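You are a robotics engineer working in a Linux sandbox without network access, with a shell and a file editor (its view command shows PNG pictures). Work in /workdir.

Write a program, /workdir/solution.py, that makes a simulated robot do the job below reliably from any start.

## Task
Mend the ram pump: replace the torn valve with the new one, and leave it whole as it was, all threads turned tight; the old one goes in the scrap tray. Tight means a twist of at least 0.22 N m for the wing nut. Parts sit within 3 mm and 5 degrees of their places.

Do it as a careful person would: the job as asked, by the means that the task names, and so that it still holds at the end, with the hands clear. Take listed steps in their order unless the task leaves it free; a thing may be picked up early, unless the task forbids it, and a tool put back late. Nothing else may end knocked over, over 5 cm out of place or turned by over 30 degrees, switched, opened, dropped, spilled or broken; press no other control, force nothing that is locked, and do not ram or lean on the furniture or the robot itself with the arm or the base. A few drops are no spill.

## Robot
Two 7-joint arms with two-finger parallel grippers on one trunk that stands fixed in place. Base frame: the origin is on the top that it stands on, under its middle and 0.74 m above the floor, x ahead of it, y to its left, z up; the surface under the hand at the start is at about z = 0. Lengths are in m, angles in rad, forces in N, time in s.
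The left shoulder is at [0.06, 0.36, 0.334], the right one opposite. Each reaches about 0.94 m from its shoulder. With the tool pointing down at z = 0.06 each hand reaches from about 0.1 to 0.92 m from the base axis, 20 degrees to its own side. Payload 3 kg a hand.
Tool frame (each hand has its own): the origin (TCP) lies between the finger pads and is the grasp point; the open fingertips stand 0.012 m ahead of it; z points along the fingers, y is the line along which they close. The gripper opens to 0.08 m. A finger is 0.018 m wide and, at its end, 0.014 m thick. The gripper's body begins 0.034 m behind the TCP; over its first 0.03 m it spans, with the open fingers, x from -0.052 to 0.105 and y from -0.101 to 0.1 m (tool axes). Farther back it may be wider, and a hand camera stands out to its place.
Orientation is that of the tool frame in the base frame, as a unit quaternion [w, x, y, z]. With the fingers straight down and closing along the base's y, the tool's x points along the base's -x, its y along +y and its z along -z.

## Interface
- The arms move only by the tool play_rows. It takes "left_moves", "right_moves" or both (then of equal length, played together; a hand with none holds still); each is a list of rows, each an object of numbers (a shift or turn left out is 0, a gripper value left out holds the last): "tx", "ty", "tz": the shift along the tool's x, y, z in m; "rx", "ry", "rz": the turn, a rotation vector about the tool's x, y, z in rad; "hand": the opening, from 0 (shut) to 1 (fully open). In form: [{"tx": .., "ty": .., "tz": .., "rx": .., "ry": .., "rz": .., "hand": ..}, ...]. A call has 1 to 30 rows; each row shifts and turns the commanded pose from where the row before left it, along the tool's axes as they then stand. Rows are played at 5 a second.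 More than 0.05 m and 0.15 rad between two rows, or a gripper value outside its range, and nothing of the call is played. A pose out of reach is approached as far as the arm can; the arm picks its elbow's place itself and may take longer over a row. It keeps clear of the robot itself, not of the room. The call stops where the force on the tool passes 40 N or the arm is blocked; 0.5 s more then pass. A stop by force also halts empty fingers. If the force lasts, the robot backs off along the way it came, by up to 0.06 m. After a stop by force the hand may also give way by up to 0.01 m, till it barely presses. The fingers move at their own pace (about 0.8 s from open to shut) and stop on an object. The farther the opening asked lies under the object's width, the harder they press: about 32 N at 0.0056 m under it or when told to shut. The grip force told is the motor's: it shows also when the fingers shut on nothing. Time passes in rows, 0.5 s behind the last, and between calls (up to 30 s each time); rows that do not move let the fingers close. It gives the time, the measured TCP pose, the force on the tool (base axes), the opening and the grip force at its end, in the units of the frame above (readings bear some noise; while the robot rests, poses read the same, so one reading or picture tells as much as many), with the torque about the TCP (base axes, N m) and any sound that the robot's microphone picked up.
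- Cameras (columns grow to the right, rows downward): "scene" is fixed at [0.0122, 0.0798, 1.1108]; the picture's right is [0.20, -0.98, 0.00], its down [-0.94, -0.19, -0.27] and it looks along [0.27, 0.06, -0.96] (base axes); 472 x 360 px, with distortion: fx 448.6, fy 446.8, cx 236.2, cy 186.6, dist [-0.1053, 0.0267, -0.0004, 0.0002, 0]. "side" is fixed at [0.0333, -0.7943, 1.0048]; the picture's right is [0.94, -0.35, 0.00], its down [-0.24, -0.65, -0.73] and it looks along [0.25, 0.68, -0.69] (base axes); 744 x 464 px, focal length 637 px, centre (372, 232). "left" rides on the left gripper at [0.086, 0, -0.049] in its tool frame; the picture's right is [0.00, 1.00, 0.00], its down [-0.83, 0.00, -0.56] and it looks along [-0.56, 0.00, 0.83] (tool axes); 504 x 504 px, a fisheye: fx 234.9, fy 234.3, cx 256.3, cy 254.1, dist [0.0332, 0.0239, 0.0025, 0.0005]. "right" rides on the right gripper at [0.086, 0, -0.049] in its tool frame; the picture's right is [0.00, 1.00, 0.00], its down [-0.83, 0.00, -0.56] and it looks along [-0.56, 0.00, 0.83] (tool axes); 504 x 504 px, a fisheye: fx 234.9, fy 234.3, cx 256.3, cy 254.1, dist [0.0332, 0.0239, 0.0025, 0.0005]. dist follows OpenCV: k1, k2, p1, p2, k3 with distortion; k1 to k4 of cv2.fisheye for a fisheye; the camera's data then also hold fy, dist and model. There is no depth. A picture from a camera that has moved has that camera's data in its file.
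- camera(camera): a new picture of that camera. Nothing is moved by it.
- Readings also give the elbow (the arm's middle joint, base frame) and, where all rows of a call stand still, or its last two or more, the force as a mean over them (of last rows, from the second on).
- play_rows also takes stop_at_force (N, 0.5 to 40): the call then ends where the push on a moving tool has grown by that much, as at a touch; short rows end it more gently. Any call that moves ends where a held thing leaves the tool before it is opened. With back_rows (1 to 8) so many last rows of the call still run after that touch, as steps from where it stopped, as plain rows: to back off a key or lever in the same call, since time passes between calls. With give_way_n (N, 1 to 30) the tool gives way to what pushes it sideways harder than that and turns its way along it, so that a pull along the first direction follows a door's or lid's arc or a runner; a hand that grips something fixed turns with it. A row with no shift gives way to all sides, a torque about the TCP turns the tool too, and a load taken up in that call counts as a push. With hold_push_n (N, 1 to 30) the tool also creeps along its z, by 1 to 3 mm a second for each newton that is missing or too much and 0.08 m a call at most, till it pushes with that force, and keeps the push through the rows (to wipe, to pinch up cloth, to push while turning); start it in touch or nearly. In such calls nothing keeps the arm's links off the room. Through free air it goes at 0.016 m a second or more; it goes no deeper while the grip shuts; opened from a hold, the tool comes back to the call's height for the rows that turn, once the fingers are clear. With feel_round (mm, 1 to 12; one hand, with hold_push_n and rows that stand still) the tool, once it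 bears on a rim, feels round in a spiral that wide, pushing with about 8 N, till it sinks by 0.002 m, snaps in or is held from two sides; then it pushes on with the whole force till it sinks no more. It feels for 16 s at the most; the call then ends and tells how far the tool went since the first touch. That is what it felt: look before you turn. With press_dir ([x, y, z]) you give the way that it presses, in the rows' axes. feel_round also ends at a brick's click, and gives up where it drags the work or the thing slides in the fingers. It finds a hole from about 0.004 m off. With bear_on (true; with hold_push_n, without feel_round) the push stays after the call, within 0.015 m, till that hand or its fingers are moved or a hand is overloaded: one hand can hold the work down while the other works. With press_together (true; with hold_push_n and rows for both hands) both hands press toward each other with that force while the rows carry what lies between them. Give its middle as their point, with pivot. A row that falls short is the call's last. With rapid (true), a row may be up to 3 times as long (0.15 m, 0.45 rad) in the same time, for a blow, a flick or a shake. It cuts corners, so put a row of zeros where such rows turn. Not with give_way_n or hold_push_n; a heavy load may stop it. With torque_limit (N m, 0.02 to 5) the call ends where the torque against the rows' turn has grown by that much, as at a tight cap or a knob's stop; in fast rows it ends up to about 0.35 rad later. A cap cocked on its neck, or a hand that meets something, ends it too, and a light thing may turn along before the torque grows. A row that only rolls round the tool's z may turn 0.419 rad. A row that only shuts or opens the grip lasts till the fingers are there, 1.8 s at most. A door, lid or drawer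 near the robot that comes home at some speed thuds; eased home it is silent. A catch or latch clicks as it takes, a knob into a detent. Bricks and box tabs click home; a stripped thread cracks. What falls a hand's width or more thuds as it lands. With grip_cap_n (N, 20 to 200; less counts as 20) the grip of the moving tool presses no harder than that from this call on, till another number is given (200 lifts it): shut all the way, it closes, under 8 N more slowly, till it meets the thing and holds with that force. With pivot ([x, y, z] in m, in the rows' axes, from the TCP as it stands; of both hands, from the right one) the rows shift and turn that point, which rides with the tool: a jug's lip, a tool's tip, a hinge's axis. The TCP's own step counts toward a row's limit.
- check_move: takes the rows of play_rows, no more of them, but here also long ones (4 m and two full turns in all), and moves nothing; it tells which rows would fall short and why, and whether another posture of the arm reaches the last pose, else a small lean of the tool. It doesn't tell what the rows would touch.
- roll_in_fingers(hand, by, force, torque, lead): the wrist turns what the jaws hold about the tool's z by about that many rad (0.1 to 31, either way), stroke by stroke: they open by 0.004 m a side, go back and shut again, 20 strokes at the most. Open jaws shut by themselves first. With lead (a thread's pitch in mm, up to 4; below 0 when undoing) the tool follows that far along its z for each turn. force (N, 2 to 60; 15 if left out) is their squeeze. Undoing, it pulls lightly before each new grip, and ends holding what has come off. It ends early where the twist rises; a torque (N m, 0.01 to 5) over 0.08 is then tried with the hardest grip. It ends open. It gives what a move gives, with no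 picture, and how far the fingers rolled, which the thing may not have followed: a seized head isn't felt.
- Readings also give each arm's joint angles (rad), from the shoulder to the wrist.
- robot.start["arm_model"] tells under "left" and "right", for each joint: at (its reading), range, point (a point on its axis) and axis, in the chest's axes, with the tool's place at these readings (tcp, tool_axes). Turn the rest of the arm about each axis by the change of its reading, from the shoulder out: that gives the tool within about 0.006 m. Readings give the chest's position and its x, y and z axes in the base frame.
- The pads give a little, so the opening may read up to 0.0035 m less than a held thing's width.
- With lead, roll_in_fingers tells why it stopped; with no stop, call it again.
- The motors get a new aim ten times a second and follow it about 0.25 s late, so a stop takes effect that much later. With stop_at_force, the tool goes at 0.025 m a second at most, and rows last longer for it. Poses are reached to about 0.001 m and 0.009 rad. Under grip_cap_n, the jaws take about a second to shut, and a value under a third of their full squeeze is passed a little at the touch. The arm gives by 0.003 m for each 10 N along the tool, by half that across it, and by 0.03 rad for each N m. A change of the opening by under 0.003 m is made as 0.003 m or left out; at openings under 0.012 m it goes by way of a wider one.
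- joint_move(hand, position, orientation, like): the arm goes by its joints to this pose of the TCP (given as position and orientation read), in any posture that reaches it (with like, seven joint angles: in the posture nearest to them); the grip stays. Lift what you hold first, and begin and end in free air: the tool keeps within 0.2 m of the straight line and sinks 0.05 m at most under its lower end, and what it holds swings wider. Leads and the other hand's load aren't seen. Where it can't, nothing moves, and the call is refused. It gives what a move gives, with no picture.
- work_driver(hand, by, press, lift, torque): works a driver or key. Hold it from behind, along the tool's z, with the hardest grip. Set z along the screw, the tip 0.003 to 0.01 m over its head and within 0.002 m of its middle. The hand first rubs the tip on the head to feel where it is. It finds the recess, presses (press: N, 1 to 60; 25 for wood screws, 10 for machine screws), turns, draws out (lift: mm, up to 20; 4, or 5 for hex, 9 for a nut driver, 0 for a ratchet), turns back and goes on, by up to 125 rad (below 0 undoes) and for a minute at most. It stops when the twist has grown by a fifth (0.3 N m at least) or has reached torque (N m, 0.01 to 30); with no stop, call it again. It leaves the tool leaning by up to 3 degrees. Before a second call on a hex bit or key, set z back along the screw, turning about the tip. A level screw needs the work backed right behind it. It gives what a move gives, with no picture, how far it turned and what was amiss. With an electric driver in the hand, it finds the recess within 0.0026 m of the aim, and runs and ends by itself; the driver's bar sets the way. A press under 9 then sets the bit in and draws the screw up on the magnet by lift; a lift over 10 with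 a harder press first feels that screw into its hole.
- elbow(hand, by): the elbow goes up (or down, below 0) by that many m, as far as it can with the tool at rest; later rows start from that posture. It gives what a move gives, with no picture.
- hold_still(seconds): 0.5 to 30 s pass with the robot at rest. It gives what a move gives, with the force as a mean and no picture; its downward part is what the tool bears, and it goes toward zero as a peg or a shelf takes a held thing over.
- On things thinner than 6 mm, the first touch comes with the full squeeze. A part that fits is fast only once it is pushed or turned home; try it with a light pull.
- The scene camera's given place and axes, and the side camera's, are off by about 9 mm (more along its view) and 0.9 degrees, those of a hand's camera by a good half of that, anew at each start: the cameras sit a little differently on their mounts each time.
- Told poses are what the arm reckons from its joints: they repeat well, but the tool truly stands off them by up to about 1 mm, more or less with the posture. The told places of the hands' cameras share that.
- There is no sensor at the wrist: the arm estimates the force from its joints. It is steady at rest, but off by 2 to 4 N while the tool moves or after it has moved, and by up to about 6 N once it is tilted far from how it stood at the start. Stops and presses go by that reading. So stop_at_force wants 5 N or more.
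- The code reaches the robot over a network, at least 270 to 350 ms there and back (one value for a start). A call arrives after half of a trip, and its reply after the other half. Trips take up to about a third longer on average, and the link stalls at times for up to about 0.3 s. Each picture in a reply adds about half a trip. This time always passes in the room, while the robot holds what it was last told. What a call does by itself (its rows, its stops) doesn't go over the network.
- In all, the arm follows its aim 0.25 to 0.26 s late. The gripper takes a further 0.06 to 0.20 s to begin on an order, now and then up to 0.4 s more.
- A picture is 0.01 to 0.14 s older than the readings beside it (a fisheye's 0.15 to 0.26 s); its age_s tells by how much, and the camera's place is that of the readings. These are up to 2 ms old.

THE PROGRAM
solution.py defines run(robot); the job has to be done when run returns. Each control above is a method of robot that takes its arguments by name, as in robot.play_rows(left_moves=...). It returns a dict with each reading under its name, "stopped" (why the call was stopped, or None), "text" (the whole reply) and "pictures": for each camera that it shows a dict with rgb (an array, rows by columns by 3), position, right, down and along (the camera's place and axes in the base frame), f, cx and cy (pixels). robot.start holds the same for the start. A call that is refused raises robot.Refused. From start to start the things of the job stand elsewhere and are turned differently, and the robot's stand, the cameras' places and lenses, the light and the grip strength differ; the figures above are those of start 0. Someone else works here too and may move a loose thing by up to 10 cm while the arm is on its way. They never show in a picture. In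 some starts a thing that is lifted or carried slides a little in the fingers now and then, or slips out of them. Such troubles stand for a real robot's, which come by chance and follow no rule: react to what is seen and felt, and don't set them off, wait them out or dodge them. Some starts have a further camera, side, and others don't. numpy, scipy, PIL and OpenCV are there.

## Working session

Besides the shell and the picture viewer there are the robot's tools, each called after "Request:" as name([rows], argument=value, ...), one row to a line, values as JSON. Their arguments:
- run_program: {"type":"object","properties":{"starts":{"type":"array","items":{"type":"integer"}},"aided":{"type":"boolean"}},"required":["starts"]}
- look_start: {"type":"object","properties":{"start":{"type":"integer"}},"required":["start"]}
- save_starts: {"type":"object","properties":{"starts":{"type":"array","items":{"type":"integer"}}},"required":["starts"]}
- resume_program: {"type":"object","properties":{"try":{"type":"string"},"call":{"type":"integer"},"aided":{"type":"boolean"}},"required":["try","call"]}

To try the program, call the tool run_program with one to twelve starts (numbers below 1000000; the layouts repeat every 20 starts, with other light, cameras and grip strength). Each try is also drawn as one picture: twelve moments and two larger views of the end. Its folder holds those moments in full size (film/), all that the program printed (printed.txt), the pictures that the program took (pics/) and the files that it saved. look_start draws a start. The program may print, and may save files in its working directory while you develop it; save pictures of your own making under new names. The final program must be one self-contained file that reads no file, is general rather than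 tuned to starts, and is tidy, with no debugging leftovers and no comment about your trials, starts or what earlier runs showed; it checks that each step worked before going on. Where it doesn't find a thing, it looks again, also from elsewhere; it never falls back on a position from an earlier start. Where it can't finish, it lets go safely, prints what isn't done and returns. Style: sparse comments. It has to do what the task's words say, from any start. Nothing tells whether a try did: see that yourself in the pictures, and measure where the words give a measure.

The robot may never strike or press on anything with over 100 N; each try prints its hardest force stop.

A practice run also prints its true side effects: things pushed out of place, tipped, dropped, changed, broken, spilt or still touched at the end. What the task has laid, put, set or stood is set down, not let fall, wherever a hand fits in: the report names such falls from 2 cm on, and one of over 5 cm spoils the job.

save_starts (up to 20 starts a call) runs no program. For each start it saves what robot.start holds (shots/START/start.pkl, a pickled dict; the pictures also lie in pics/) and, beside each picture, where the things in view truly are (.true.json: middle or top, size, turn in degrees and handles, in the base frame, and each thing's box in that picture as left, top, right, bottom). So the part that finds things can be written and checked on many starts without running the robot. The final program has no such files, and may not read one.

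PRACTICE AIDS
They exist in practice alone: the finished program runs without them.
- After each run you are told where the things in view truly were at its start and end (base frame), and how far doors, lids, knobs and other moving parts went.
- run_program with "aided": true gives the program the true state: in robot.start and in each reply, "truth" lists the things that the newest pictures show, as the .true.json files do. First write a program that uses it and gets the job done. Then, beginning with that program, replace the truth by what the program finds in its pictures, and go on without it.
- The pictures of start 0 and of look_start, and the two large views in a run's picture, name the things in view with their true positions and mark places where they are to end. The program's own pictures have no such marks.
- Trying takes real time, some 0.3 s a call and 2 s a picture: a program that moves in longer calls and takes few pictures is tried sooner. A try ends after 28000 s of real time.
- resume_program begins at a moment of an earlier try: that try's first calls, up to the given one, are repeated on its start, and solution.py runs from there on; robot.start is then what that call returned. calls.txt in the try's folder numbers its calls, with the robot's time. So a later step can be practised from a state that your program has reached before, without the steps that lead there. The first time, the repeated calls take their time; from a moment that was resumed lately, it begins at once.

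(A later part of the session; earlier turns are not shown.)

```bash
cd /workdir && cat src/h_job.py
```

```text
# ---------------------------------------------------------------- the job

LEAD = 1.25 * MM / (2 * np.pi)
TIGHT = 0.6
GOOD = 2
YAWS = np.arange(0, 360, 15) * DEG
AIMS = np.array([(0, 0, 0), (-1.5, 0, 0), (1.5, 0, 0), (-3, 0, 0), (0, 1.5, 0), (0, -1.5, 0)]) * MM
LEANS = np.array([0, 15, -15, 30, -24, 42, 52]) * DEG
STEEP = np.array([-40, 66]) * DEG  # for a tall part, which keeps the hand off the bench


def tips_at(p, yaw, lean):
    """The tool pose whose fingertips reach down to p."""
    return tool_at(p + (12 * np.cos(lean) + 9 * abs(np.sin(lean))) * MM * UP, yaw, lean)


class Job(Bench):
    scrapped = tight = False

    # ---- taking things

    def holding(self, part):
        return self.arm.width > 0.4 * part.grip.span and self.arm.read('grip_force') > 2

    def check_hold(self, part):
        """Measures how the part lies in the fingers, and whether that is straight enough to fit it."""
        view = self.arm.look()
        if not self.holding(part):
            raise Trouble(f'the {part.name} is not in the hand')
        shape, tool = part.shape, view.tool
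        if part.soft:
            squash = inv(part.held[:3, :3]) @ np.diag([1, min(1, view.width / part.grip.span), 1]) @ part.held[:3, :3]
            shape = Shape([c @ squash for c in shape.solids], [(c @ squash, n) for c, n in shape.lines])
        T = refine([view], shape, tool @ part.held, (0.2, 0.5, 0.3, 0.1, 0.3, 0.1), about=tool)
        support = match([view], shape, T)[0]
        pitched = [tool @ frame(turn=(0, a * DEG, 0)) @ part.held for a in range(-48, 49, 8)]
        # In one picture a slide along the fingers looks much like a shift across them, and is far likelier.
        for across, gain in ((0, 0.03), (9, 0.1)):
            spread = (0.2 + across / 7, 0.3, 1.5, 0.3, 3, 1)
            slid, better = search([view], shape, pitched, (grid(1.5, across, 0, 12) + 0.006 * UP) @ tool[:3, :3].T,
                                  lambda T: refine([view], shape, T, spread, about=tool))
            alike = norm((slid - T)[:3, 3]) < 1.8 * MM and tilt(inv(T) @ slid) < 4 * DEG
            if better > max(support + gain + 0.05 * alike, SURE):
                T, support = slid, better
        if support > SURE:
            part.held = inv(tool) @ T
        off = apply(part.held, part.grips[0].height * UP)
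        part.straight = (support > SURE and part.grip is part.grips[0] and tilt(DOWN @ part.held) < 3 * DEG
                         and abs(off[0]) < 3 * MM and abs(off[2]) < 5 * MM)

    def close_on(self, part):
        """Shuts the fingers. Only the part's own standing grip has a sure width."""
        arm, span = self.arm, part.grip.span
        proper = part.grip is part.grips[0]
        arm.grip(0)
        if not (0.55 * span if proper else 4 * MM) < arm.width < span + 4 * MM:
            raise Trouble(f'the fingers missed the {part.name}')
        if not proper:
            part.grip = part.grip._replace(span=arm.width)

    def take(self, part):
        part.held, part.state, part.fittings = inv(self.arm.pose) @ part.pose, HELD, 0
        part.held[1, 3] = -part.grip.height * part.held[1, 2]

    def grasp(self, part, T):
        if self.arm.touch(T, 8, 3 * MM) and self.arm.miss(T) > 2 * MM:
            raise Trouble(f'the fingers met something at the {part.name}')
        self.arm.move(T, within=0.4 * MM)
        self.close_on(part)

    def pump_yaw(self, part):
        """The hand's yaw for this part: clear of the studs, and easy on the wrist."""
        if part in self.nuts:
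            return self.arm.easy_yaw(part.home[:3, 3]) + 90 * DEG
        yaw = heading(self.pump) - (0 if part is self.yoke else 35 * DEG)
        easy = self.arm.easy_yaw(self.pump[:3, 3])
        return easy + wrap(yaw - easy, np.pi)

    def take_off(self, part):
        arm, part.grip = self.arm, part.grips[0]
        if part in self.nuts:
            self.unscrew(part)
        else:
            T = tool_at(apply(part.pose, part.grip.height * UP), self.pump_yaw(part))
            arm.grip(part.grip.opening)
            self.travel(shifted(T, 0.035 * UP), within=0.5 * MM)
            self.grasp(part, T)
        self.take(part)
        arm.rise(part.lead + 0.012, step=0.005)
        self.check_hold(part)

    def holds(self, part, pose):
        """Ways to grip the part squarely, as it stands or lies. A drawback under GOOD gets the job on."""
        axis, lying = pose[:3, 2], tilt(pose) > 35 * DEG
        grip, points = part.grips[1 if lying else 0], part.points(pose)
        ground = max(points[:, 2].min(), self.table) + 1.3 * MM
        if abs(axis[2]) < np.cos(35 * DEG):
            yaws = np.arctan2(axis[1], axis[0]) + np.array([0, np.pi])
        else:
            yaws = YAWS if part.across is None else heading(pose) + part.across * DEG + np.array([0, np.pi])
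        for yaw, lean, slide in itertools.product(yaws, LEANS, part.slides):
            contact = apply(pose, grip.height * UP + slide)
            T = tips_at(np.r_[contact[:2], max(contact[2] - 0.012, ground)], yaw, lean)
            held, inside = inv(T) @ pose, apply(inv(T), points)
            if inside[abs(inside[:, 0] - 0.03) < 0.08, 2].min() < -0.0325:
                continue
            if lying:
                # The hand can lean farther with its camera up than down to stand the part up.
                most = (np.sign(held[0, 2]) * (LEANS if part.small else STEEP)).max()
                left = max(tilt(DOWN @ held) - most, 0)
                drawback = 2 * left if left < part.topple else GOOD + 2 * max(left - part.rests[0, 0] + 15 * DEG, 0)
            else:
                drawback = 0 if part.last_hold is None else 0.4 * min(norm(rotvec(inv(held) @ part.last_hold)), 1)
                drawback += GOOD * (lean != 0)
            yield Option(T, grip, drawback + GOOD * slide.any())

    def good_hold(self, part, pose, tries):
        return self.choose([option for option in self.holds(part, pose) if option.drawback < GOOD], part, tries)

    def pinches(self, part):
        """Ways to get a small part between the fingers anyhow."""
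        points, height = part.points(), 7 * MM
        for yaw, lean, lift in itertools.product(YAWS, LEANS, (1.3 * MM, 6 * MM)):
            across, middle = np.array([-np.sin(yaw), np.cos(yaw), 0]), apply(part.pose, height * UP)
            reach = (points - middle) @ across
            middle += across * (reach.max() + reach.min()) / 2
            T = tips_at(np.r_[middle[:2], max(points[:, 2].min(), self.table) + lift], yaw, lean)
            yield Option(T, Grip(height, np.ptp(reach), np.ptp(reach) + 0.01), GOOD + 1 + 150 * lift)

    def in_the_way(self, part):
        """A loose part that stands close beside this one and can be taken away, or None."""
        for other in self.known(part):
            points = other.points()
            close = apart(points, foot(part.points())).min() < 0.03 + 0.6 * points[:, 2].max()
            if close and not other.on_pump and other is not self.torn and self.good_hold(other, other.pose, 10):
                return other
        return None

    def pick_up(self, part):
        arm, views = self.arm, []
        part.misses += 1
        option = self.good_hold(part, part.pose, 20)
        other = self.in_the_way(part) if option is None and part.misses < 4 else None
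        if other:
            return self.pick_up(other)
        if option is None:
            options = [*self.holds(part, part.pose), *(self.pinches(part) if part.small else ())]
            option = self.choose(options, part) or self.choose(options, part, trim=SPARE)
        if option is None or part.misses % 4 == 0:
            return self.drag(part)
        hold, part.grip = inv(part.pose) @ option.pose, option.grip
        part.tried.append(option.pose)
        arm.grip(part.grip.opening)
        self.travel(option.pose @ frame((0, 0, -0.1)))
        for back in (0.1, 0.045):
            arm.move(part.pose @ hold @ frame((0, 0, -back)))
            views.append(arm.look())
            self.confirm(part, views)
        self.grasp(part, part.pose @ hold)
        self.take(part)
        arm.rise(0.025, step=0.005)
        self.check_hold(part)
        if self.headroom(arm.pose, self.room()) > 2 * TALL:
            arm.back_off(0.1)
        part.misses, part.tried = 0, []

    def drags(self, part, out):
        """Ways to set the shut fingers on the part and draw it in this direction."""
        points = part.points()
        middle = foot(points)
        if part is self.dome:
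            spots = middle + np.outer((0.6, 0.3, 0), out) * min(((points - middle) @ out).min(), 0)
        else:
            spots = middle + part.slides @ part.pose[:3, :3].T
        for spot in spots:
            spot[2] = points[apart(points, spot) < apart(points, spot).min() + 0.008, 2].max()
            ahead = (spot - middle) @ out
            drawback = 15 * ahead if part is self.dome else 5 * abs(ahead - 0.02)
            for yaw, lean, roll in itertools.product(YAWS, LEANS, (0, -20 * DEG, 20 * DEG)):
                T = tool_at(spot, yaw, lean) @ frame(turn=(roll, 0, 0))
                tips = apply(T, finger_points(0))
                T = shifted(T, spot - foot(tips[tips[:, 2] < tips[:, 2].min() + 0.1 * MM]))
                for length in (0.07, 0.03):
                    yield Option(T, Grip(0, 0, 0), drawback + abs(roll) - 30 * length, length * out)

    def drag(self, part):
        """Draws a part toward the open with the fingertips."""
        arm, room, points = self.arm, self.room(part), part.points()
        part.mishaps += 1
        middle = foot(points)
        costs = room.ways(next(self.parking(part, middle))[0], self.too_near)[0]
        outs = sorted((spin(yaw)[:3, 0] for yaw in YAWS[::2]),
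                      key=lambda out: costs[apart(NODES, middle + 0.07 * out).argmin()])
        ground = room.heights[cell(points)].mean()
        outs = [out for out in outs if room.heights[cell(points + 0.03 * out)].mean() < ground + MM][:5] or outs[:1]
        # The map errs on the safe side, so in a tight corner the hand may feel its way a little past it.
        options = (self.choose(self.drags(part, out), part, 30, trim=trim, slack=slack)
                   for trim, slack in ((0, 0), (SPARE, 0.025)) for out in outs)
        option = next(filter(None, options), None)
        if option is None or part.misses > 12:
            raise Stuck(f'the hand cannot get at the {part.name}')
        part.tried.append(option.pose)
        arm.grip(0)
        self.travel(shifted(option.pose, option.stroke + 0.035 * UP))
        arm.move(shifted(option.pose, 0.035 * UP), step=0.015)
        part.lose(np.r_[(middle + option.stroke)[:2], self.table])
        arm.touch(shifted(option.pose, -0.012 * UP), 6, 1.5 * MM)
        rows = arm.rows(arm.path(arm.pose, [shifted(arm.pose, option.stroke)], 3 * MM))
        arm.play(rows, hold_push_n=7, press_dir=list(-arm.pose[2, :3]))
        arm.rise(0.04)
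        arm.grip(FULL_OPENING)

    # ---- putting things down

    def upright(self, part, place, yaw):
        """The tool pose that stands the held part at this place with the hand at this yaw."""
        T = tool_at((0, 0, 0), yaw)
        T = frame(turn=swing((T @ part.held)[:3, 2], UP)) @ T
        return shifted(T, place - (T @ part.held)[:3, 3])

    def underside(self, part, T):
        low = foot(part.points(T @ part.held))
        low[2] = min(low[2], apply(T, finger_points(self.arm.width))[:, 2].min())
        return low

    def stances(self, part, place):
        """Tool poses that bring the held part down on this place."""
        for yaw in YAWS:
            for T in [self.upright(part, place, yaw)] + [tool_at(place, yaw, lean) for lean in (*LEANS, *STEEP)]:
                yield shifted(T, place - self.underside(part, T))

    def parking(self, part, start):
        """Free places with room for the hand and an open way to them, each with its cost."""
        room = self.room(part)
        others = [other for other in (*self.known(part), self.tray) if other.pose is not None and not other.on_pump]
        heights = room.heights.copy()
        if self.tray in others:
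            heights[footprint(self.tray.points())] = 0.028
        for larger, height in ((self.dome, 0.124), (self.yoke, 0.01)):
            if larger is part:
                break
            if larger.on_pump:
                kept, _ = next(self.parking(larger, self.pump[:3, 3]))
                heights[apart(CELLS, kept) < min(larger.radius, 0.05)] = height
        reach, (x, y, _) = apart(NODES, self.arm.shoulder), NODES.T
        lacks = [want - distance(heights > height)[cell(P)] for want, height, P in
                 ((min(part.radius + 0.035, 0.09), 0.006, NODES), (0.09, 0.04, NODES), (0.135, 0.14, room.wrists))]
        lack = np.max(lacks + [0.13 - apart(NODES, other.pose[:3, 3]) for other in others if part is self.dome], axis=0)
        cost = 80 * lack.clip(0) + 6 * (lack + 0.04).clip(0)
        # A part that rolls or is pushed a little way should still be within reach.
        walls = (heights >= TALL) | (self.leaflet > 0)
        cost += 10 * np.maximum(0.13 + part.radius - distance(walls)[cell(NODES)], reach - 0.68).clip(0)
        cost += 0.25 * room.ways(start, self.too_near)[0] + self.off_pump(NODES)
        cost[(reach < 0.33) | (reach > 0.78) | (x < 0.17) | (y < -0.42) | self.too_near[cell(NODES)]] = np.inf
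        for _ in range(4):
            place = NODES[cost.argmin()]
            yield place + self.table * UP, cost.min()
            cost[apart(NODES, place) < 0.1] = np.inf

    def let_go(self, part, state):
        part.pose, part.last_hold, part.held, part.state = self.arm.pose @ part.held, part.held, None, state
        if part is self.dome:  # its knob is close under the palm
            self.arm.play([dict(tz=-1.5 * MM)])
        self.arm.grip(part.grip.opening)

    def set_down(self, part, goal):
        arm, ground = self.arm, self.underside(part, goal)[2]
        self.check_hold(part)
        goal = shifted(goal, (ground - self.underside(part, goal)[2]) * UP)
        arm.touch(shifted(goal, 4 * MM * UP), 6, 3 * MM)
        for _ in range(2):
            arm.touch(shifted(goal, -0.008 * UP), 6, MM)
            if self.underside(part, arm.pose)[2] < ground + 3 * MM:
                break
        self.let_go(part, ASTRAY)
        arm.back_off(0.05)
        part.pose = frame((*part.pose[:2, 3], ground), heading(part.pose) * UP)

    def park(self, part):
        """Sets the part down where it can be gripped well; what cannot be brought upright is laid on its side."""
        def stands(T):
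            return tilt(T @ part.held) < part.topple

        def drawback(T):
            angle = tilt(T @ part.held)
            return 6 * angle if stands(T) else 8 + 6 * abs(angle - part.rests[0, 0])

        def sound(option):
            pose = option.pose @ part.held
            if stands(option.pose):
                pose = frame((*pose[:2, 3], self.table), heading(pose) * UP)
            return part.straight and tilt(option.pose @ DOWN) < 3 * DEG or self.good_hold(part, pose, 3)
        options = [Option(T, part.grip, drawback(T) + cost) for place, cost in self.parking(part, self.arm.pose[:3, 3])
                   for T in self.stances(part, place)]
        option = self.choose(options, part, accept=sound) or self.choose(options, part)
        if option is None:
            raise Trouble(f'there is no place for the {part.name}')
        upright, place = stands(option.pose), self.underside(part, option.pose)
        self.travel(shifted(option.pose, 0.03 * UP))
        self.set_down(part, option.pose)
        if upright:
            self.confirm(part, [self.arm.look()])
            part.state, part.mishaps = PARKED, 0
        else:
            part.lose(place)

    def discard(self, part):
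        tray = self.tray
        if tray.state == LOST:
            self.hunt(tray)
        option = self.choose([Option(T, part.grip, 4 * abs(x)) for x in (0, -0.025, 0.025)
                              for T in self.stances(part, apply(tray.pose, (x, 0, 0.004)))], part)
        if option is None:
            raise Trouble('there is no room for the hand at the scrap tray')
        hold = inv(tray.pose) @ option.pose
        for height in (0.07, 0.04):
            self.travel(shifted(tray.pose @ hold, height * UP))
            self.confirm(tray, [self.arm.look()])
        self.set_down(part, tray.pose @ hold)
        place = part.pose[:3, 3]
        part.pose = self.locate(part, [self.arm.look(), *self.circle(place, 0.12)], place)
        if part.pose is None or (abs(apply(inv(tray.pose), foot(part.points()))) > [0.055, 0.04, 0.01]).any():
            part.lose(place)
            raise Trouble(f'the {part.name} is not in the tray')
        self.scrapped = True

    def lower_home(self, part):
        """Slides the held part down onto its pin, ring or studs. Each try aims a little differently."""
        arm, aim = self.arm, frame(AIMS[part.tries % len(AIMS)])
        place = part.home[:3, 3] + (7.5 * MM * UP if part in self.nuts else 0)

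        def goal(height):
            return self.upright(part, place + height * UP, self.pump_yaw(part)) @ aim

        def short():
            return arm.pose[2, 3] - goal(0)[2, 3]
        self.travel(goal(part.lead + 0.012), within=0.5 * MM)
        self.check_hold(part)
        if not part.straight:
            raise Trouble(f'the {part.name} has slid in the fingers')
        part.tries += 1
        arm.move(goal(part.lead + 0.003), within=0.25 * MM)
        touched = arm.touch(goal(-0.006), 7, 1.5 * MM)
        if short() > 1.5 * MM:
            arm.play([{}] * 5, hold_push_n=8, feel_round=3)
        self.check_hold(part)
        if not touched or short() > (1.8 if part in self.nuts else 2.5) * MM:
            raise Trouble(f'the {part.name} did not go home')

    def fit(self, part):
        part.fittings += 1
        if not part.straight or part.fittings > 2:
            return self.park(part)
        self.lower_home(part)
        if part in self.nuts:
            return self.screw(part)
        self.let_go(part, PERCHED)
        self.arm.rise(0.04, step=0.02)
        self.seen_in_place(part, [self.arm.look()])

    def seen_in_place(self, part, views):
        part.pose = part.home
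        self.confirm(part, views)
        if apart(part.pose[:3, 3], part.home[:3, 3]) > 2.5 * MM:
            part.lose()
            raise Trouble(f'the {part.name} is off its place')
        part.pose, part.state, part.mishaps = part.home, SEATED, 0

    # ---- the wing nuts

    def see_nut(self, nut, spread=15):
        """Measures the turn of a nut on its stud, and returns its height. Its pose keeps a running mean of that."""
        view = self.arm.look()
        for reach in (spread, 90):
            poses = [nut.pose @ spin(a * DEG) for a in range(-reach, reach + 1, 5)]
            T, support = search([view], NUT, poses, grid(0.5, 0, 0, 2),
                                lambda T: refine([view], NUT, T, (0.1, 0.1, 1, 0, 0, 4)), blur=1, tries=2)
            if support > SURE:
                break
        else:
            nut.lose()
            raise Trouble('a wing nut is not on its stud')
        z = nut.pose[2, 3] + LEAD * wrap(heading(T) - heading(nut.pose), np.pi)
        nut.pose = frame((*nut.home[:2, 3], z + 0.2 * (T[2, 3] - z)), heading(T) * UP)
        return T[2, 3] - nut.home[2, 3]

    def roll(self, angle, pace=0.4):
        n = int(abs(angle) / pace) + 1
        return [dict(rz=float(-angle / n))] * n

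    def face_nut(self, nut, way, across):
        """Turns the open hand to a yaw from which it can turn the nut this way; returns how far it can."""
        arm = self.arm
        easy = arm.easy_yaw(nut.home[:3, 3])
        yaw = easy - way * 65 * DEG + wrap(heading(nut.pose) + across - easy + way * 65 * DEG, np.pi)
        if abs(yaw - arm.split(arm.pose)[6]) > 8 * DEG:
            arm.must(self.roll(yaw - arm.split(arm.pose)[6]))
        arm.move(tool_at(nut.pose[:3, 3] + nut.grip.height * UP, yaw), within=0.8 * MM)
        return easy + way * 90 * DEG - yaw

    def wind(self, nut, way):
        turn = self.face_nut(nut, way, 90 * DEG)
        self.close_on(nut)
        self.turn_held(nut, turn)

    def turn_held(self, nut, turn, press=0.0):
        self.arm.must([dict(tz=float(press - LEAD * turn / 2))] + self.roll(turn))
        nut.pose = shifted(nut.pose @ spin(turn), LEAD * turn * UP)

    def is_free(self):
        z = self.arm.pose[2, 3]
        self.arm.must([dict(tz=-3 * MM)])
        return self.arm.pose[2, 3] - z > 1.6 * MM

    def wrench(self, nut, turn, torque):
        """Turns the nut by its hub, the wings bearing on the fingers. Tells whether the torque came up."""
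        arm, way = self.arm, np.sign(turn)
        room = self.face_nut(nut, way, 0)
        arm.grip(0)
        if abs(arm.width - 0.016) > 3 * MM:
            raise Trouble('the fingers missed a wing nut')
        start = arm.split(arm.pose)[6]
        stopped = arm.play(self.roll(way * min(abs(turn), abs(room)), 0.11), torque_limit=torque)
        turned = arm.split(arm.pose)[6] - start
        nut.pose = shifted(nut.pose @ spin(turned), LEAD * turned * UP)
        arm.grip(nut.grip.opening)
        self.face_nut(nut, way, 90 * DEG)
        return 'torque' in (stopped or '')

    def reach_nut(self, nut):
        arm, nut.grip = self.arm, nut.grips[0]
        arm.grip(nut.grip.opening)
        easy = arm.easy_yaw(nut.home[:3, 3])
        self.travel(tool_at(nut.home[:3, 3] + 0.06 * UP, easy + wrap(heading(nut.pose) + 90 * DEG - easy, np.pi)))
        height = self.see_nut(nut, 90)
        arm.move(tool_at(nut.pose[:3, 3] + nut.grip.height * UP, arm.split(arm.pose)[6]), step=0.015)
        return height

    def unscrew(self, nut):
        nut.state, self.tight = PERCHED, False
        if self.reach_nut(nut) < 1 * MM:
            self.wrench(nut, 90 * DEG, 2.5 * TIGHT)
            self.see_nut(nut, 45)
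        for _ in range(24):
            self.face_nut(nut, 1, 90 * DEG)
            height = self.see_nut(nut)
            self.wind(nut, 1)
            held = inv(self.arm.pose) @ nut.pose
            if height > 4.5 * MM and self.is_free():
                nut.pose = self.arm.pose @ held
                return
            self.arm.grip(nut.grip.opening)
        raise Trouble('a wing nut does not come off')

    def screw(self, nut):
        nut.pose = self.arm.pose @ nut.held
        self.turn_held(nut, -np.pi, 0.5 * MM)
        if self.is_free():
            raise Trouble('a wing nut did not take the thread')
        nut.held, nut.state = None, PERCHED
        for _ in range(24):
            self.arm.grip(nut.grip.opening)
            self.face_nut(nut, -1, 90 * DEG)
            if self.see_nut(nut) < 1 * MM:
                nut.state = SEATED
                return
            self.wind(nut, -1)
        raise Trouble('a wing nut does not run down')

    def tighten(self):
        """Turns the nuts by turns, keeping the yoke level, until each has twice over stood the torque."""
        pair, tight = sorted(self.nuts, key=lambda nut: -nut.pose[2, 3]), []
        for nut, other in (pair, pair[::-1]) * 10:
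            self.unwind()
            self.reach_nut(nut)
            ahead = (nut.pose - other.pose)[2, 3] / LEAD
            tight.append(self.wrench(nut, -max(ahead, 0) - 50 * DEG, TIGHT))
            if self.see_nut(nut, 45) > 2.7 * MM:
                nut.state = PERCHED
                raise Trouble('a wing nut has jammed')
            if tight[-4:] == [True] * 4:
                self.tight = True
                return
        raise Trouble('the wing nuts do not come tight')

    # ---- the whole of it

    def above(self, part):
        """The parts that belong above this one, from the top down."""
        return [] if part in (None, *self.nuts) else self.parts[:max(1, self.parts.index(part)):-1]

    def due(self):
        """The part to be dealt with next and what to do with it; whatever belongs above it is parked first."""
        part = next((part for part in self.parts[1:] if part.state != SEATED), None) if self.scrapped else self.torn
        for other in self.above(part):
            if other.state != PARKED:
                return other, self.park
        return part, self.discard if part is self.torn else self.fit

    def retrieve(self, part):
        """Finds a lost part. One that stands well to hand may stay where it is."""
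        self.hunt(part)
        if part is self.yoke and self.dome.on_pump and not part.on_pump and not self.seen_on_pump(self.dome):
            self.dome.lose()
        if part.state == ASTRAY and tilt(part.pose) < 3 * DEG and self.off_pump(part.pose[:3, 3]) > 0:
            part.state = PARKED if self.good_hold(part, part.pose, 3) else ASTRAY

    def advance(self):
        """Takes the next step; tells whether the job is done."""
        part, deliver = self.due()
        lost = [other for other in self.parts if other.state == LOST]
        if not self.stocked:
            self.take_stock()
        elif self.load:
            (deliver if self.load is part else self.park)(self.load)
        elif lost:
            self.retrieve(lost[0])
        elif part:
            self.unwind()
            (self.take_off if part.on_pump else self.pick_up)(part)
        elif not self.tight:
            self.tighten()
        else:
            views = self.circle(self.pump[:3, 3], 0.27)
            self.seen_in_place(self.dome, views)
            self.seen_in_place(self.yoke, views)
            self.climb(0.36)
            return True
        return False

    def recover(self):
        """After a mishap: keeps a part that is still in the hand, else backs away to look at things anew."""
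        arm, part = self.arm, self.load or self.due()[0]
        if part is not None:
            part.mishaps += 1
            if part.state == HELD and self.holding(part):
                if not arm.touch(shifted(arm.pose, 0.03 * UP), 15):
                    self.unwind()
                    return self.check_hold(part)
                for other in self.above(part):  # one of them may still hold it down
                    other.lose(other.last_place if other.pose is None else other.pose[:3, 3])
            if part.state != LOST:
                place = np.r_[(arm.pose if part.state == HELD else part.pose)[:2, 3], self.table]
                part.lose(place if part.state in (ASTRAY, PARKED) or self.off_pump(place) > 0 else None)
        arm.grip(max(arm.width, part.grip.opening if part and part.grip else 0.056))
        with contextlib.suppress(Trouble):
            arm.back_off(0.04)

    def mend(self):
        step, mishaps = self.advance, 0
        for _ in range(160):
            try:
                if step():
                    return
                step = self.advance
            except Trouble as trouble:
                print('Trying again:', trouble)
                step, mishaps = self.recover, mishaps + (6 if isinstance(trouble, Knock) else 1)
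                if mishaps > 40:
                    break
        raise Stuck('too much keeps going wrong')

    def undone(self):
        if not self.stocked:
            return ['the work was not begun']
        return ([f'the {part.name} is not in its place' for part in self.parts[1:] if part.state != SEATED]
                + ['the torn valve is not in the scrap tray'] * (not self.scrapped)
                + ['the wing nuts are not tightened'] * (not self.tight))

    def withdraw(self):
        """Puts down what is in the hand, on the spot if it cannot be parked, and takes the hand clear."""
        arm = self.arm
        for _ in range(3):
            with contextlib.suppress(Trouble):
                self.recover()
                if self.load:
                    self.park(self.load)
            if not self.load:
                break
        with contextlib.suppress(Trouble):
            if self.load:
                arm.touch(shifted(arm.pose, (self.table - arm.pose[2, 3]) * UP))
                self.let_go(self.load, ASTRAY)
                arm.back_off(0.05)
            self.climb(0.36)


def run(robot):
    job = Job(robot)
    try:
        job.mend()
        print('The pump is mended.')
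    except Stuck as reason:
        print('Giving up:', reason)
        for item in job.undone():
            print('Not done:', item)
        job.withdraw()
```

```bash
cd /workdir && cat src/e_bench.py src/f_parts.py
```

```text
# ---------------------------------------------------------------- maps of the bench

CELL = 0.003
SPARE = 0.015  # by about so much a map errs on the safe side
CELLS = box(np.arange(280) * CELL, np.arange(-190, 200) * CELL, [0]).reshape(280, 390, 3)
NODES = CELLS[::5, ::5].reshape(-1, 3)
LINKS = cKDTree(NODES).query_pairs(12 * CELL, output_type='ndarray').T


def cell(P):
    index = np.clip(np.rint((P - CELLS[0, 0])[..., :2] / CELL), 0, np.array(CELLS.shape[:2]) - 1).astype(int)
    return index[..., 0], index[..., 1]


def distance(mask):
    return ndimage.distance_transform_edt(~mask) * CELL


def footprint(points):
    mask = np.zeros(CELLS.shape[:2], np.uint8)
    cv2.fillConvexPoly(mask, cv2.convexHull(np.stack(cell(points)[::-1], 1).astype(np.int32)), 1)
    return mask > 0


def disc(radius):
    return cv2.getStructuringElement(cv2.MORPH_ELLIPSE, (2 * round(radius / CELL) + 1,) * 2)


def relief(solids, T):
    return np.max([footprint(P) * P[:, 2].max() for P in (apply(T, corners * MM) for corners in solids)], axis=0)


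def carve(views, screens):
    """How high each cell may be filled: up to the first place through which bare wood shows. Low views count less."""
    P = CELLS[::2, ::2, None] + np.arange(0.006, 0.28, 0.012)[:, None] * UP
    doubt = np.ones(P.shape[:3])
    for view in views:
        labels = ndimage.label(cv2.erode(view.tints['wood'], np.ones((7, 7))))[0]
        wide = (labels > 0) & (np.bincount(labels.ravel())[labels] > 1000)
        wood = cv2.dilate(wide.astype(np.float32), np.ones((5, 5))) * view.clear(screens)
        left = doubt > 0
        doubt[left] -= (sample(wood, view.project(P[left])) > 0.5) * view.tool[2, 3] / 0.37
    heights = ndimage.grey_closing(ndimage.grey_opening(np.cumprod(doubt > 0, 2).sum(2) * 0.012, 3), 5)
    return np.kron(heights, np.ones((2, 2)))


def patches(votes, radius):
    """The middles of the patches of about this radius, the clearest first."""
    near, far = (ndimage.gaussian_filter(votes ** 2, k * radius / CELL) for k in (0.55, 1.3))
    score = near - far
    peaks = (score == ndimage.maximum_filter(score, int(2 * radius / CELL))) & (score > 0.02)
    return CELLS[peaks][np.argsort(-score[peaks])]


class Room:
    """The free space over a map of heights, for an arm with this shoulder."""

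    def __init__(self, heights, shoulder):
        self.heights, self.tops = heights.astype(np.float32), {}
        self.wrists = NODES + (shoulder - NODES) * 0.088 / (apart(NODES, shoulder)[:, None] + MM)

    def lack(self, P, margin):
        """How far the points must rise to be above everything within this margin of them."""
        n = round(margin / CELL)
        if n not in self.tops:
            self.tops[n] = cv2.dilate(self.heights, disc(margin))
        return (self.tops[n][cell(P)] - P[..., 2]).max()

    def hand_lack(self, outline, margin):
        fingers, palm, wrist = outline
        return max(self.lack(fingers, margin / 2), self.lack(palm, margin) + margin / 2,
                   *(self.lack(wrist, radius * (WRIST + margin)) + depth * (WRIST + margin) for radius, depth in BALL))

    def ways(self, start, avoid):
        """For each node the cost of a way to it over places that the hand can get at, and the node before it."""
        low, middling, tall = (self.heights > height for height in (0.006, 0.05, 0.14))
        toll = 1 + 200 * (1 - distance(tall)[cell(NODES)] / 0.075).clip(0) ** 2
        for weight, mask, reach, P in ((15, low, 0.03, NODES), (20, middling, 0.05, NODES), (80, tall, 0.08, NODES),
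                                       (100, tall, 0.06, self.wrists), (100, avoid, 0.01, NODES)):
            toll += weight * ndimage.gaussian_filter(1.0 * mask, reach / CELL)[cell(P)]
        a, b = LINKS
        graph = csr_matrix((apart(NODES[a], NODES[b]) * (toll[a] + toll[b]) / 2, (a, b)), (len(NODES),) * 2)
        return dijkstra(graph, False, apart(NODES, start).argmin(), True)

    def way(self, start, goal, avoid):
        before, nodes = self.ways(goal, avoid)[1], [apart(NODES, start).argmin()]
        while before[nodes[-1]] >= 0:
            nodes.append(before[nodes[-1]])
        spots = NODES[nodes]
        return spots + np.linspace(start - spots[0], goal - spots[-1], len(spots))


# ---------------------------------------------------------------- the loose things

Grip = namedtuple('Grip', 'height span opening')
Option = namedtuple('Option', 'pose grip drawback stroke', defaults=[None])
SURE = 0.42
LOST, HELD, ASTRAY, PARKED, PERCHED, SEATED = 'lost', 'held', 'astray', 'parked', 'perched', 'seated'


def stroke(option):
    """The hand's further way from an option's pose: straight back, unless the option has its own."""
    return -0.1 * option.pose[:3, 2] if option.stroke is None else option.stroke


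class Part:
    """In mm: patch, the height and radius of its tint; grips, standing and lying; slides, other places for the fingers;
    lead, how far it slides onto its place. In degrees: rests, the pitch and roll at which it may lie; topple, the tilt
    from which it still falls on its foot; across, the hand's yaw to it, None if it is round."""

    def __init__(self, name, shape, tint, patch, grips=(), slides=(), lead=0, rests=(), topple=180,
                 across=None, soft=False):
        self.name, self.shape, self.tint, self.across, self.soft = name, shape, tint, across, soft
        self.patch, self.lead, self.slides = np.array(patch) * MM, lead * MM, np.array([(0, 0, 0), *slides]) * MM
        self.rests, self.topple = np.array(rests) * DEG, topple * DEG
        self.grips = [Grip(*np.array(grip) * MM) for grip in grips[:1] + grips[-1:]]
        self.radius = norm(shape.points[:, :2], axis=1).max()
        self.small = self.radius < 0.03
        self.sure = 0.5 if across == 0 else SURE  # straight edges match by chance more readily
        self.pose = self.home = self.grip = self.held = self.last_hold = self.last_place = None
        self.state, self.straight, self.tried = LOST, False, []
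        self.mishaps = self.misses = self.fittings = self.tries = 0

    @property
    def on_pump(self):
        return self.state in (PERCHED, SEATED)

    def points(self, T=None):
        return apply(self.pose if T is None else T, self.shape.points)

    def over_home(self):
        if self.home is None or tilt(self.pose) > 15 * DEG:
            return False
        off = (self.pose - self.home)[:3, 3]
        return norm(off[:2]) < 5 * MM and abs(off[2]) < 0.035

    def resting(self, p):
        """Every way in which it may stand or lie on the place p."""
        poses = []
        for pitch, roll in [(0, 0), *self.rests]:
            T = frame(turn=(0, pitch, 0)) @ spin(roll)
            T = shifted(T, -foot(self.points(T))) if pitch else T
            period = 360 if abs(np.sin(pitch)) > 0.01 else 1 if self.across is None else 180
            poses += [frame(p, yaw * DEG * UP) @ T for yaw in range(0, period, 15 if self.small else 6)]
        return poses

    def lose(self, place=None):
        self.state, self.pose, self.held, self.last_place = LOST, None, None, place


def wing_nut():
    return Part('wing nut', NUT, 'brass', (10, 18), [(15, 39.4, 56)], lead=3, topple=35, across=90,
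                rests=[(91, 90), (91, 72), (91, 108), (124, 90), (52, 37), (52, 143), (180, 0)])


def valve(name, tint, soft):
    return Part(name, VALVE, tint, (6, 24), [(19.5, 15.2, 36), (2, 36, 54)], lead=25, topple=55,
                rests=[(120, 0), (180, 0)], soft=soft)
```

```bash
cd /workdir && cat src/g_bench.py
```

```text
# ---------------------------------------------------------------- finding things and getting about

SURVEY = (((0.32, -0.22, 0.42), 0), ((0.28, 0.08, 0.42), 0), ((0.40, 0.12, 0.42), 170), ((0.42, -0.20, 0.42), 170))
SURVEY_SHIFTS = ((0, 0, 0), (0.08, 0.05, 0.02), (0.03, -0.08, -0.03))
PUMP_VIEWS = ((0.38, 75, 0.08), (0.27, 75, 0.04), (0.27, -15, 0.02), (0.27, -105, 0.06), (0.38, -105, 0.08))
REST, MIDDLE = (0.36, 0.60, 0.50), (0.26, -0.04)
BENCH_BEHIND_PUMP, TALL = 0.43, 0.285
TRUNK_FRONT, TRUNK = 0.07, 0.14  # higher up, the arm itself keeps clear of the trunk
MARGINS = np.array([24, 18, 12, 6, 3]) * MM


class Bench:
    def __init__(self, robot):
        self.arm, self.idle = Arm(robot, 'right'), Arm(robot, 'left')
        self.nuts = [wing_nut(), wing_nut()]
        self.yoke = Part('yoke', YOKE, 'grey', (8, 40), [(13.5, 30, 50)], [(x, 0, 0) for x in (-56, -30, 30, 56)],
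                         lead=21, across=0)
        self.dome = Part('air dome', DOME, 'red', (30, 50), [(92.5, 57.6, 80), (89, 57.6, 80)],
                         [(0, 0, -25), (0, 0, -55)], lead=6, rests=[(94, 0)], topple=20)
        self.torn, self.fresh = valve('torn valve', 'grey', False), valve('new valve', 'red', True)
        self.tray = Part('scrap tray', TRAY, 'grey', (20, 60), across=0)
        self.parts = [self.torn, self.fresh, self.dome, self.yoke, *self.nuts]
        self.pump = self.fixed = self.first_views = None
        self.table, self.leaflet, self.stocked = 0.0, np.zeros(CELLS.shape[:2]), False
        self.too_near = (apart(CELLS, self.arm.shoulder) < 0.3) | (apart(CELLS, self.idle.shoulder) < 0.25)
        self.chance = np.random.default_rng(0)

    @property
    def load(self):
        return next((part for part in self.parts if part.state == HELD), None)

    @property
    def back(self):
        return self.pump[0, 3] + BENCH_BEHIND_PUMP

    def known(self, but=None):
        return [part for part in self.parts if part is not but and part.state not in (LOST, HELD)]

    def screens(self, but=None):
        return [(CASTING, self.pump)] + [(part.shape, part.pose) for part in self.known(but)]

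    def off_pump(self, P):
        """The distance from the pump's base plate."""
        return norm(np.maximum(abs(apply(inv(self.pump), P)[..., :2]) - PLATE.max(0)[:2] * MM, 0), axis=-1)

    def climb(self, height):
        """Takes the hand up to this height: on the spot if it can, else over the middle of the bench."""
        arm = self.arm
        above = shifted(arm.pose, max(height - arm.pose[2, 3], 0) * UP)
        if arm.reaches(above) or self.fixed is None:
            arm.move(above)
        else:
            self.travel(frame((*MIDDLE, height), above[:3, :3]))

    def unwind(self):
        if self.arm.wound_up or self.arm.flipped:
            with contextlib.suppress(Trouble):
                self.climb(NEUTRAL['position'][2])
            if self.arm.pose[2, 3] > 0.4 or self.arm.flipped:
                self.arm.go_neutral()

    def survey(self, shift):
        self.unwind()
        self.climb(0.36)
        views = []
        for p, yaw in SURVEY:
            self.arm.move(tool_at(np.add(p, shift), yaw * DEG))
            views.append(self.arm.look())
        return views

    def circle(self, p, height):
        """Views of a place from four sides, from this height or as near as there is room."""
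        arm, room, views = self.arm, self.room(), []
        self.unwind()
        p = p + (p - arm.shoulder) * max(0.31 / apart(p, arm.shoulder) - 1, 0)
        p[0] = np.clip(p[0], 0.18, self.back - 0.14)
        side = 1 if arm.split(arm.pose)[6] > arm.easy_yaw(arm.pose[:3, 3]) else -1
        for turn in (120, 40, -40, -120):
            T = tool_at((*p[:2], height), arm.easy_yaw(p) + side * turn * DEG)
            T[2, 3] = max(height, self.headroom(T, room))
            poses = self.route(T, room)
            if poses:
                self.follow(poses)
                views.append(arm.look())
        return views

    def find_pump(self):
        arm = self.arm
        self.idle.move(tool_at(self.idle.pose[:3, 3] + 0.03 * UP, 0), tool_at(REST, 0))
        for shift in SURVEY_SHIFTS:
            views = self.survey(shift)
            self.first_views = self.first_views or views[:]
            find_fingers(views)
            calibrate(views)
            red = share(views, 'red', CELLS[:, :, None] + np.arange(0.09, 0.175, 0.02)[:, None] * UP).mean(2)
            red = ndimage.gaussian_filter(red, 4)
            if red.max() < 0.3:
                continue
            spot = CELLS[np.unravel_index(red.argmax(), red.shape)]
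            for z, yaw, opening in PUMP_VIEWS:
                arm.move(tool_at(spot + z * UP, arm.easy_yaw(spot) + yaw * DEG))
                arm.grip(opening)
                views.append(arm.look())
            close = views[-4:-1]
            pump, _ = search(close, PUMP, [frame(spot, a * UP) for a in np.arange(0, 180, 4) * DEG], grid(2, 16, 16, 0),
                             lambda T: refine(close, PUMP, T, (4, 4, 3, 0, 0, 3)), blur=3, tries=2)
            pump = calibrate(views, calibrate(views, pump))
            if match(close, PUMP, pump)[0] > SURE:
                self.pump = max((pump, pump @ spin(np.pi)),
                                key=lambda T: match(views, CASTING, T, [(PUMP, T)], blur=1)[0])
                self.table = pump[2, 3]
                return views
        raise Stuck('the pump was not found')

    def take_stock(self):
        views = self.find_pump()
        places = [(0, SEAT_Z), (0, SEAT_Z), (0, SEAT_Z), (0, YOKE_Z), (STUD_X, NUT_Z), (-STUD_X, NUT_Z)]
        for part, (x, z) in zip(self.parts, places):
            part.home = self.pump @ frame((x * MM, 0, z * MM))
            if part is not self.fresh:
                part.pose, part.state = part.home, SEATED
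        self.chart(views)
        for part in (self.fresh, self.tray):
            views = views + self.hunt(part, views)
        self.chart(views)
        self.stocked = True

    def locate(self, part, views, p):
        """Searches round p for the part in any attitude."""
        screens = self.screens(part)
        shifts = grid(2, 18, 18, 0) if part.small else grid(3, 33, 33, 0)
        if self.off_pump(p) < part.radius:
            shifts = np.vstack([shifts, shifts + PLATE[:, 2].max() * MM * UP])

        def best(poses, shifts):
            return search(views, part.shape, poses, shifts,
                          lambda T: refine(views, part.shape, T, (3, 3, 3, 4, 4, 4), screens),
                          screens, blur=1.5 if part.small else 3, tries=6)
        T, support = best(part.resting(p), shifts)
        if part is self.yoke:
            # Its long sides match nearly as well when it lies farther along them, or propped on something.
            propped = [T @ frame(turn=(0, a * DEG, 0)) for a in range(-24, 25, 8)]
            along = (grid(2, 60, 0, 0) @ T[:3, :3].T)[:, None] + grid(4, 0, 0, 12) + 0.012 * UP
            T, support = max((T, support), best(propped, along.reshape(-1, 3)), key=lambda pair: pair[1])
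        if support < part.sure:
            return None
        if tilt(T) < 6 * DEG and T[2, 3] < self.table + 2.5 * MM:
            T = refine(views, part.shape, frame((*T[:2, 3], self.table), heading(T) * UP), (2, 2, 0, 0, 0, 2), screens)
        taken = any(other.shape is part.shape and norm((other.pose - T)[:3, 3]) < 0.012 for other in self.known(part))
        sunk = BODY.contains(part.points(inv(self.pump) @ T)).mean() > 0.08
        return None if taken or sunk else T

    def seen_on_pump(self, part):
        """Looks whether the part is on its pin, ring or studs, home or not."""
        views, screens = self.circle(part.home[:3, 3], 0.25), self.screens(part)
        poses = [part.home @ spin(a * DEG) for a in (range(0, 180, 10) if part in self.nuts else [0])]
        T, support = search(views, part.shape, poses, grid(1, 3, 3, 16) + 0.015 * UP,
                            lambda T: refine(views, part.shape, T, (1, 1, 2, 2, 2, 3), screens), screens, blur=1)
        if support > SURE:
            home = norm((T - part.home)[:3, 3]) < 1.5 * MM and tilt(T) < 3 * DEG
            part.pose, part.state = T, SEATED if home else PERCHED
        return support > SURE

    def leads(self, part, views):
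        """Places where a thing may be: near where it was, where the bench has changed, where its colour shows."""
        height, radius = part.patch
        P, screens = CELLS + height * UP, self.screens(part) + [(PUMP, self.pump)]
        within = (CELLS[..., 0] < self.back) & (CELLS[..., 1] > -0.52) & (apart(CELLS, self.arm.shoulder) < 0.88)
        within &= (self.off_pump(CELLS) > 0.02) | (part is not self.tray)
        for base in (self.arm.shoulder, self.idle.shoulder):
            within &= apart(CELLS, base - [0.06, 0, 0]) > 0.15

        def best(votes, n):
            return [p + self.table * UP for p in patches(votes * within, radius)[:n]]
        if views is None:
            place, part.last_place = part.last_place, None
            if place is not None:
                yield place
                nearby = self.circle(place, 0.18)
                yield from best(share(nearby, part.tint, P, screens) * (apart(CELLS, place) < 0.15), 2)
            views = self.survey(SURVEY_SHIFTS[0])
            self.chart_leaflet(views)
            near = np.exp(-(apart(CELLS, self.pump[:3, 3] if place is None else place) / 0.25) ** 2)
            bare = (self.fixed < TALL) & (self.leaflet < 0.08)
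            yield from best(change(views, self.first_views, P, screens) * bare * (1 + near) / 2, 5)
            if part.home is not None:
                yield part.home[:3, 3]
        yield from best(share(views, part.tint, P, screens), 4)
        for shift in SURVEY_SHIFTS[1:]:
            yield from best(share(self.survey(shift), part.tint, P, screens), 4)

    def hunt(self, part, views=None):
        """Finds a thing, beginning with the given views. Returns close views of it."""
        at_pump = part.last_place is None or self.off_pump(self.arm.pose[:3, 3]) < 0.03
        if views is None and part.home is not None and at_pump and self.seen_on_pump(part):
            return []
        for p in self.leads(part, views):
            close = self.circle(p, p[2] + 0.14)
            part.pose = self.locate(part, close, p)
            if part.pose is not None:
                part.state = PERCHED if part.over_home() else ASTRAY
                return close
        raise Stuck(f'the {part.name} was not found')

    def confirm(self, part, views):
        """Checks that a thing lies about where it should, and corrects its place."""
        screens = self.screens(part) + ([(self.load.shape, self.arm.pose @ self.load.held)] if self.load else [])
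        T, support = search(views, part.shape, [part.pose], grid(1, 6, 6, 0),
                            lambda T: refine(views, part.shape, T, (2, 2, 0, 0, 0, 3), screens),
                            screens, blur=1, tries=2)
        if support < part.sure:
            part.lose(foot(part.points()))
            raise Trouble(f'the {part.name} is not where it should be')
        part.pose = T

    def chart_leaflet(self, views):
        """Adds the leaflet's slope to its map; a falling part may push it aside."""
        spots = CELLS[::7, ::7] + self.table * UP
        T = find_leaflet(views, spots[(spots[..., 0] > 0.18) & (spots[..., 0] < self.back)])
        if T is not None:
            slope = np.interp(apply(inv(T), CELLS)[..., 0], (-0.097, 0.054), (0.02, TALL))
            self.leaflet = np.maximum(self.leaflet, cv2.dilate(slope * footprint(apply(T, STAND * MM)), disc(SPARE)))

    def chart(self, views):
        """Maps what stays put. Thin or pale tops do not show, so things count as tall, wide ones as taller still."""
        self.chart_leaflet(views)
        heights = carve(views, self.screens()) * (cv2.dilate(self.leaflet, disc(0.02)) == 0)
        heights[(self.off_pump(CELLS) < 0.05) | (CELLS[..., 0] > self.back - 0.08) | (CELLS[..., 1] < -0.5)] = 0
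        for part in (*self.known(), self.tray):
            if part.pose is not None:
                heights[distance(footprint(part.points())) < 0.018] = 0
        for base in (self.arm.shoulder, self.idle.shoulder):
            heights[apart(CELLS, base) < 0.15] = 0
        labels, count = ndimage.label(heights > 0.04)
        layers, grey = [(CELLS[..., 0] > self.back) * 1.0], share(views, 'grey', CELLS + 0.02 * UP)
        for blob in (labels == k + 1 for k in range(count)):
            (x, y), radius = cv2.minEnclosingCircle(CELLS[blob][:, :2].astype(np.float32))
            shadow = x < self.pump[0, 3] and grey[blob].mean() > 0.5
            if x < TRUNK_FRONT or shadow:
                layers.append(TRUNK * footprint(CELLS[blob]) * (CELLS[..., 0] < TRUNK_FRONT))
            elif radius > 0.06:
                layers.append(TALL * (distance(footprint(CELLS[blob])) < SPARE))
            else:
                layers.append(0.19 * (apart(CELLS, (x, y, 0)) < radius))
        self.fixed = np.max(layers, axis=0)

    def room(self, but=None, trim=0.0):
        layers = [cv2.erode(np.maximum(self.fixed, self.leaflet), disc(trim)), relief(BODY.solids, self.pump)]
        layers += [relief(part.shape.solids, part.pose) for part in self.known(but)]
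        if self.tray.pose is not None:
            rim = footprint(self.tray.points())
            layers.append((rim ^ ndimage.binary_erosion(rim, iterations=3)) * self.tray.points()[:, 2].max())
        heights = np.max(layers, axis=0)
        return Room(np.where(heights > 0, heights, self.table), self.arm.shoulder)

    def headroom(self, T, room):
        """The height from which on the hand, turned as in T, passes freely with its load."""
        outline = self.arm.outline(T, self.arm.width)
        lowest = self.load.points(T @ self.load.held) if self.load else outline[0]
        return T[2, 3] + max(room.hand_lack(outline, 0.018) + 0.01, room.lack(lowest, 0.009) + 0.012,
                             self.table + 0.035 - lowest[:, 2].min())

    def open_way(self, goal, room):
        """A way over open bench; the hand does not turn over the pump or near a shoulder."""
        arm, here = self.arm, self.arm.pose
        spots = np.vstack([room.way(here[:3, 3], goal[:3, 3], self.too_near)[1:-1], goal[:3, 3]])
        a, b = arm.split(here), arm.split(goal)
        gone = np.cumsum(0.01 + (self.off_pump(spots) > 0.04) * ~self.too_near[cell(spots)])
        return [arm.join(np.r_[spot, (a + t * (b - a))[3:]]) for spot, t in zip(spots, gone / gone[-1])]

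    def route(self, goal, room, *then):
        """A low way to the goal that the arm can follow, or None. A load rather takes the open way."""
        here, ways = self.arm.pose, [[goal]]
        cramped = self.too_near[cell(np.linspace(here[:3, 3], goal[:3, 3], 20))].any()
        if apart(here[:3, 3], goal[:3, 3]) > 0.08:
            ways.insert(0 if self.load or cramped else 1, self.open_way(goal, room))
        if cramped:
            ways.append([frame((*MIDDLE, 0), T[:3, :3]) for T in (here, goal)] + [goal])
        for way in ways:
            poses = self.arm.path(here, way, 0.04)
            need = ndimage.maximum_filter1d([self.headroom(T, room) for T in poses], 3)
            need[[0, -1]] = np.maximum(need[[0, -1]], [here[2, 3], goal[2, 3]])
            z = np.minimum(np.maximum.accumulate(need), np.maximum.accumulate(need[::-1])[::-1])
            poses = [shifted(T, (h - T[2, 3]) * UP) for T, h in zip(poses, z)] + [goal]
            if self.arm.reaches(*poses, *then):
                return poses
        return None

    def follow(self, poses, within=2 * MM):
        if poses is None:
            raise Trouble('the arm finds no way')
        first, *across, last = poses
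        if self.arm.miss(first) > 2 * MM:
            self.arm.move(first)
        self.arm.move(*across)
        if self.arm.miss(last) > within:
            self.arm.move(last, step=0.025, within=within)

    def travel(self, goal, within=2 * MM):
        self.follow(self.route(goal, self.room()), within)

    def strain(self, option, room, slack):
        """How tight and awkward the option is for the arm all along its stroke; None if there is no room."""
        arm, x = self.arm, self.arm.split(option.pose)
        twist = abs(x[6] - arm.easy_yaw(x[:3]))
        steps = np.array([0, 0.15, 0.4, 0.7, 1])[:, None, None] * stroke(option)
        fingers, palm, wrist = outline = [P + steps for P in arm.outline(option.pose, option.grip.opening)]
        if twist > 150 * DEG or room.hand_lack((fingers + slack * UP, palm + slack * UP, wrist), MARGINS[-1]) > MM / 2:
            return None
        margin = next((m for m in MARGINS if room.hand_lack(outline, m) < MM / 2), None)
        margin = margin or -2 * room.hand_lack(outline, MARGINS[-1])
        spare = (norm(wrist.mean(1) - arm.shoulder, axis=1).min() - 0.24, wrist[..., 2].min() - 0.12,
                 apart(wrist, self.idle.shoulder).min() - 0.24, apart(palm, self.idle.shoulder).min() - 0.11)
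        return 60 * (MARGINS[0] - margin) - 40 * np.minimum(spare, 0).sum() + norm(x[3:6]) + 0.05 * twist ** 2

    def choose(self, options, part, tries=120, accept=lambda option: True, trim=0.0, slack=0.0):
        """The best option for which there is room and which the arm reaches, or None. Mishaps shuffle the order."""
        room, trimmed, rated = self.room(part), self.room(part, trim), []
        for option in options:
            cost = self.strain(option, trimmed, slack)
            if cost is not None:
                cost += option.drawback + sum(gap(option.pose, tried) < 0.015 for tried in part.tried)
                rated.append((cost + self.chance.uniform(0, 0.4 * part.mishaps), option))
        for _, option in sorted(rated, key=lambda entry: entry[0])[:tries]:
            if accept(option) and self.route(shifted(option.pose, stroke(option)), room, option.pose):
                return option
        return None
```

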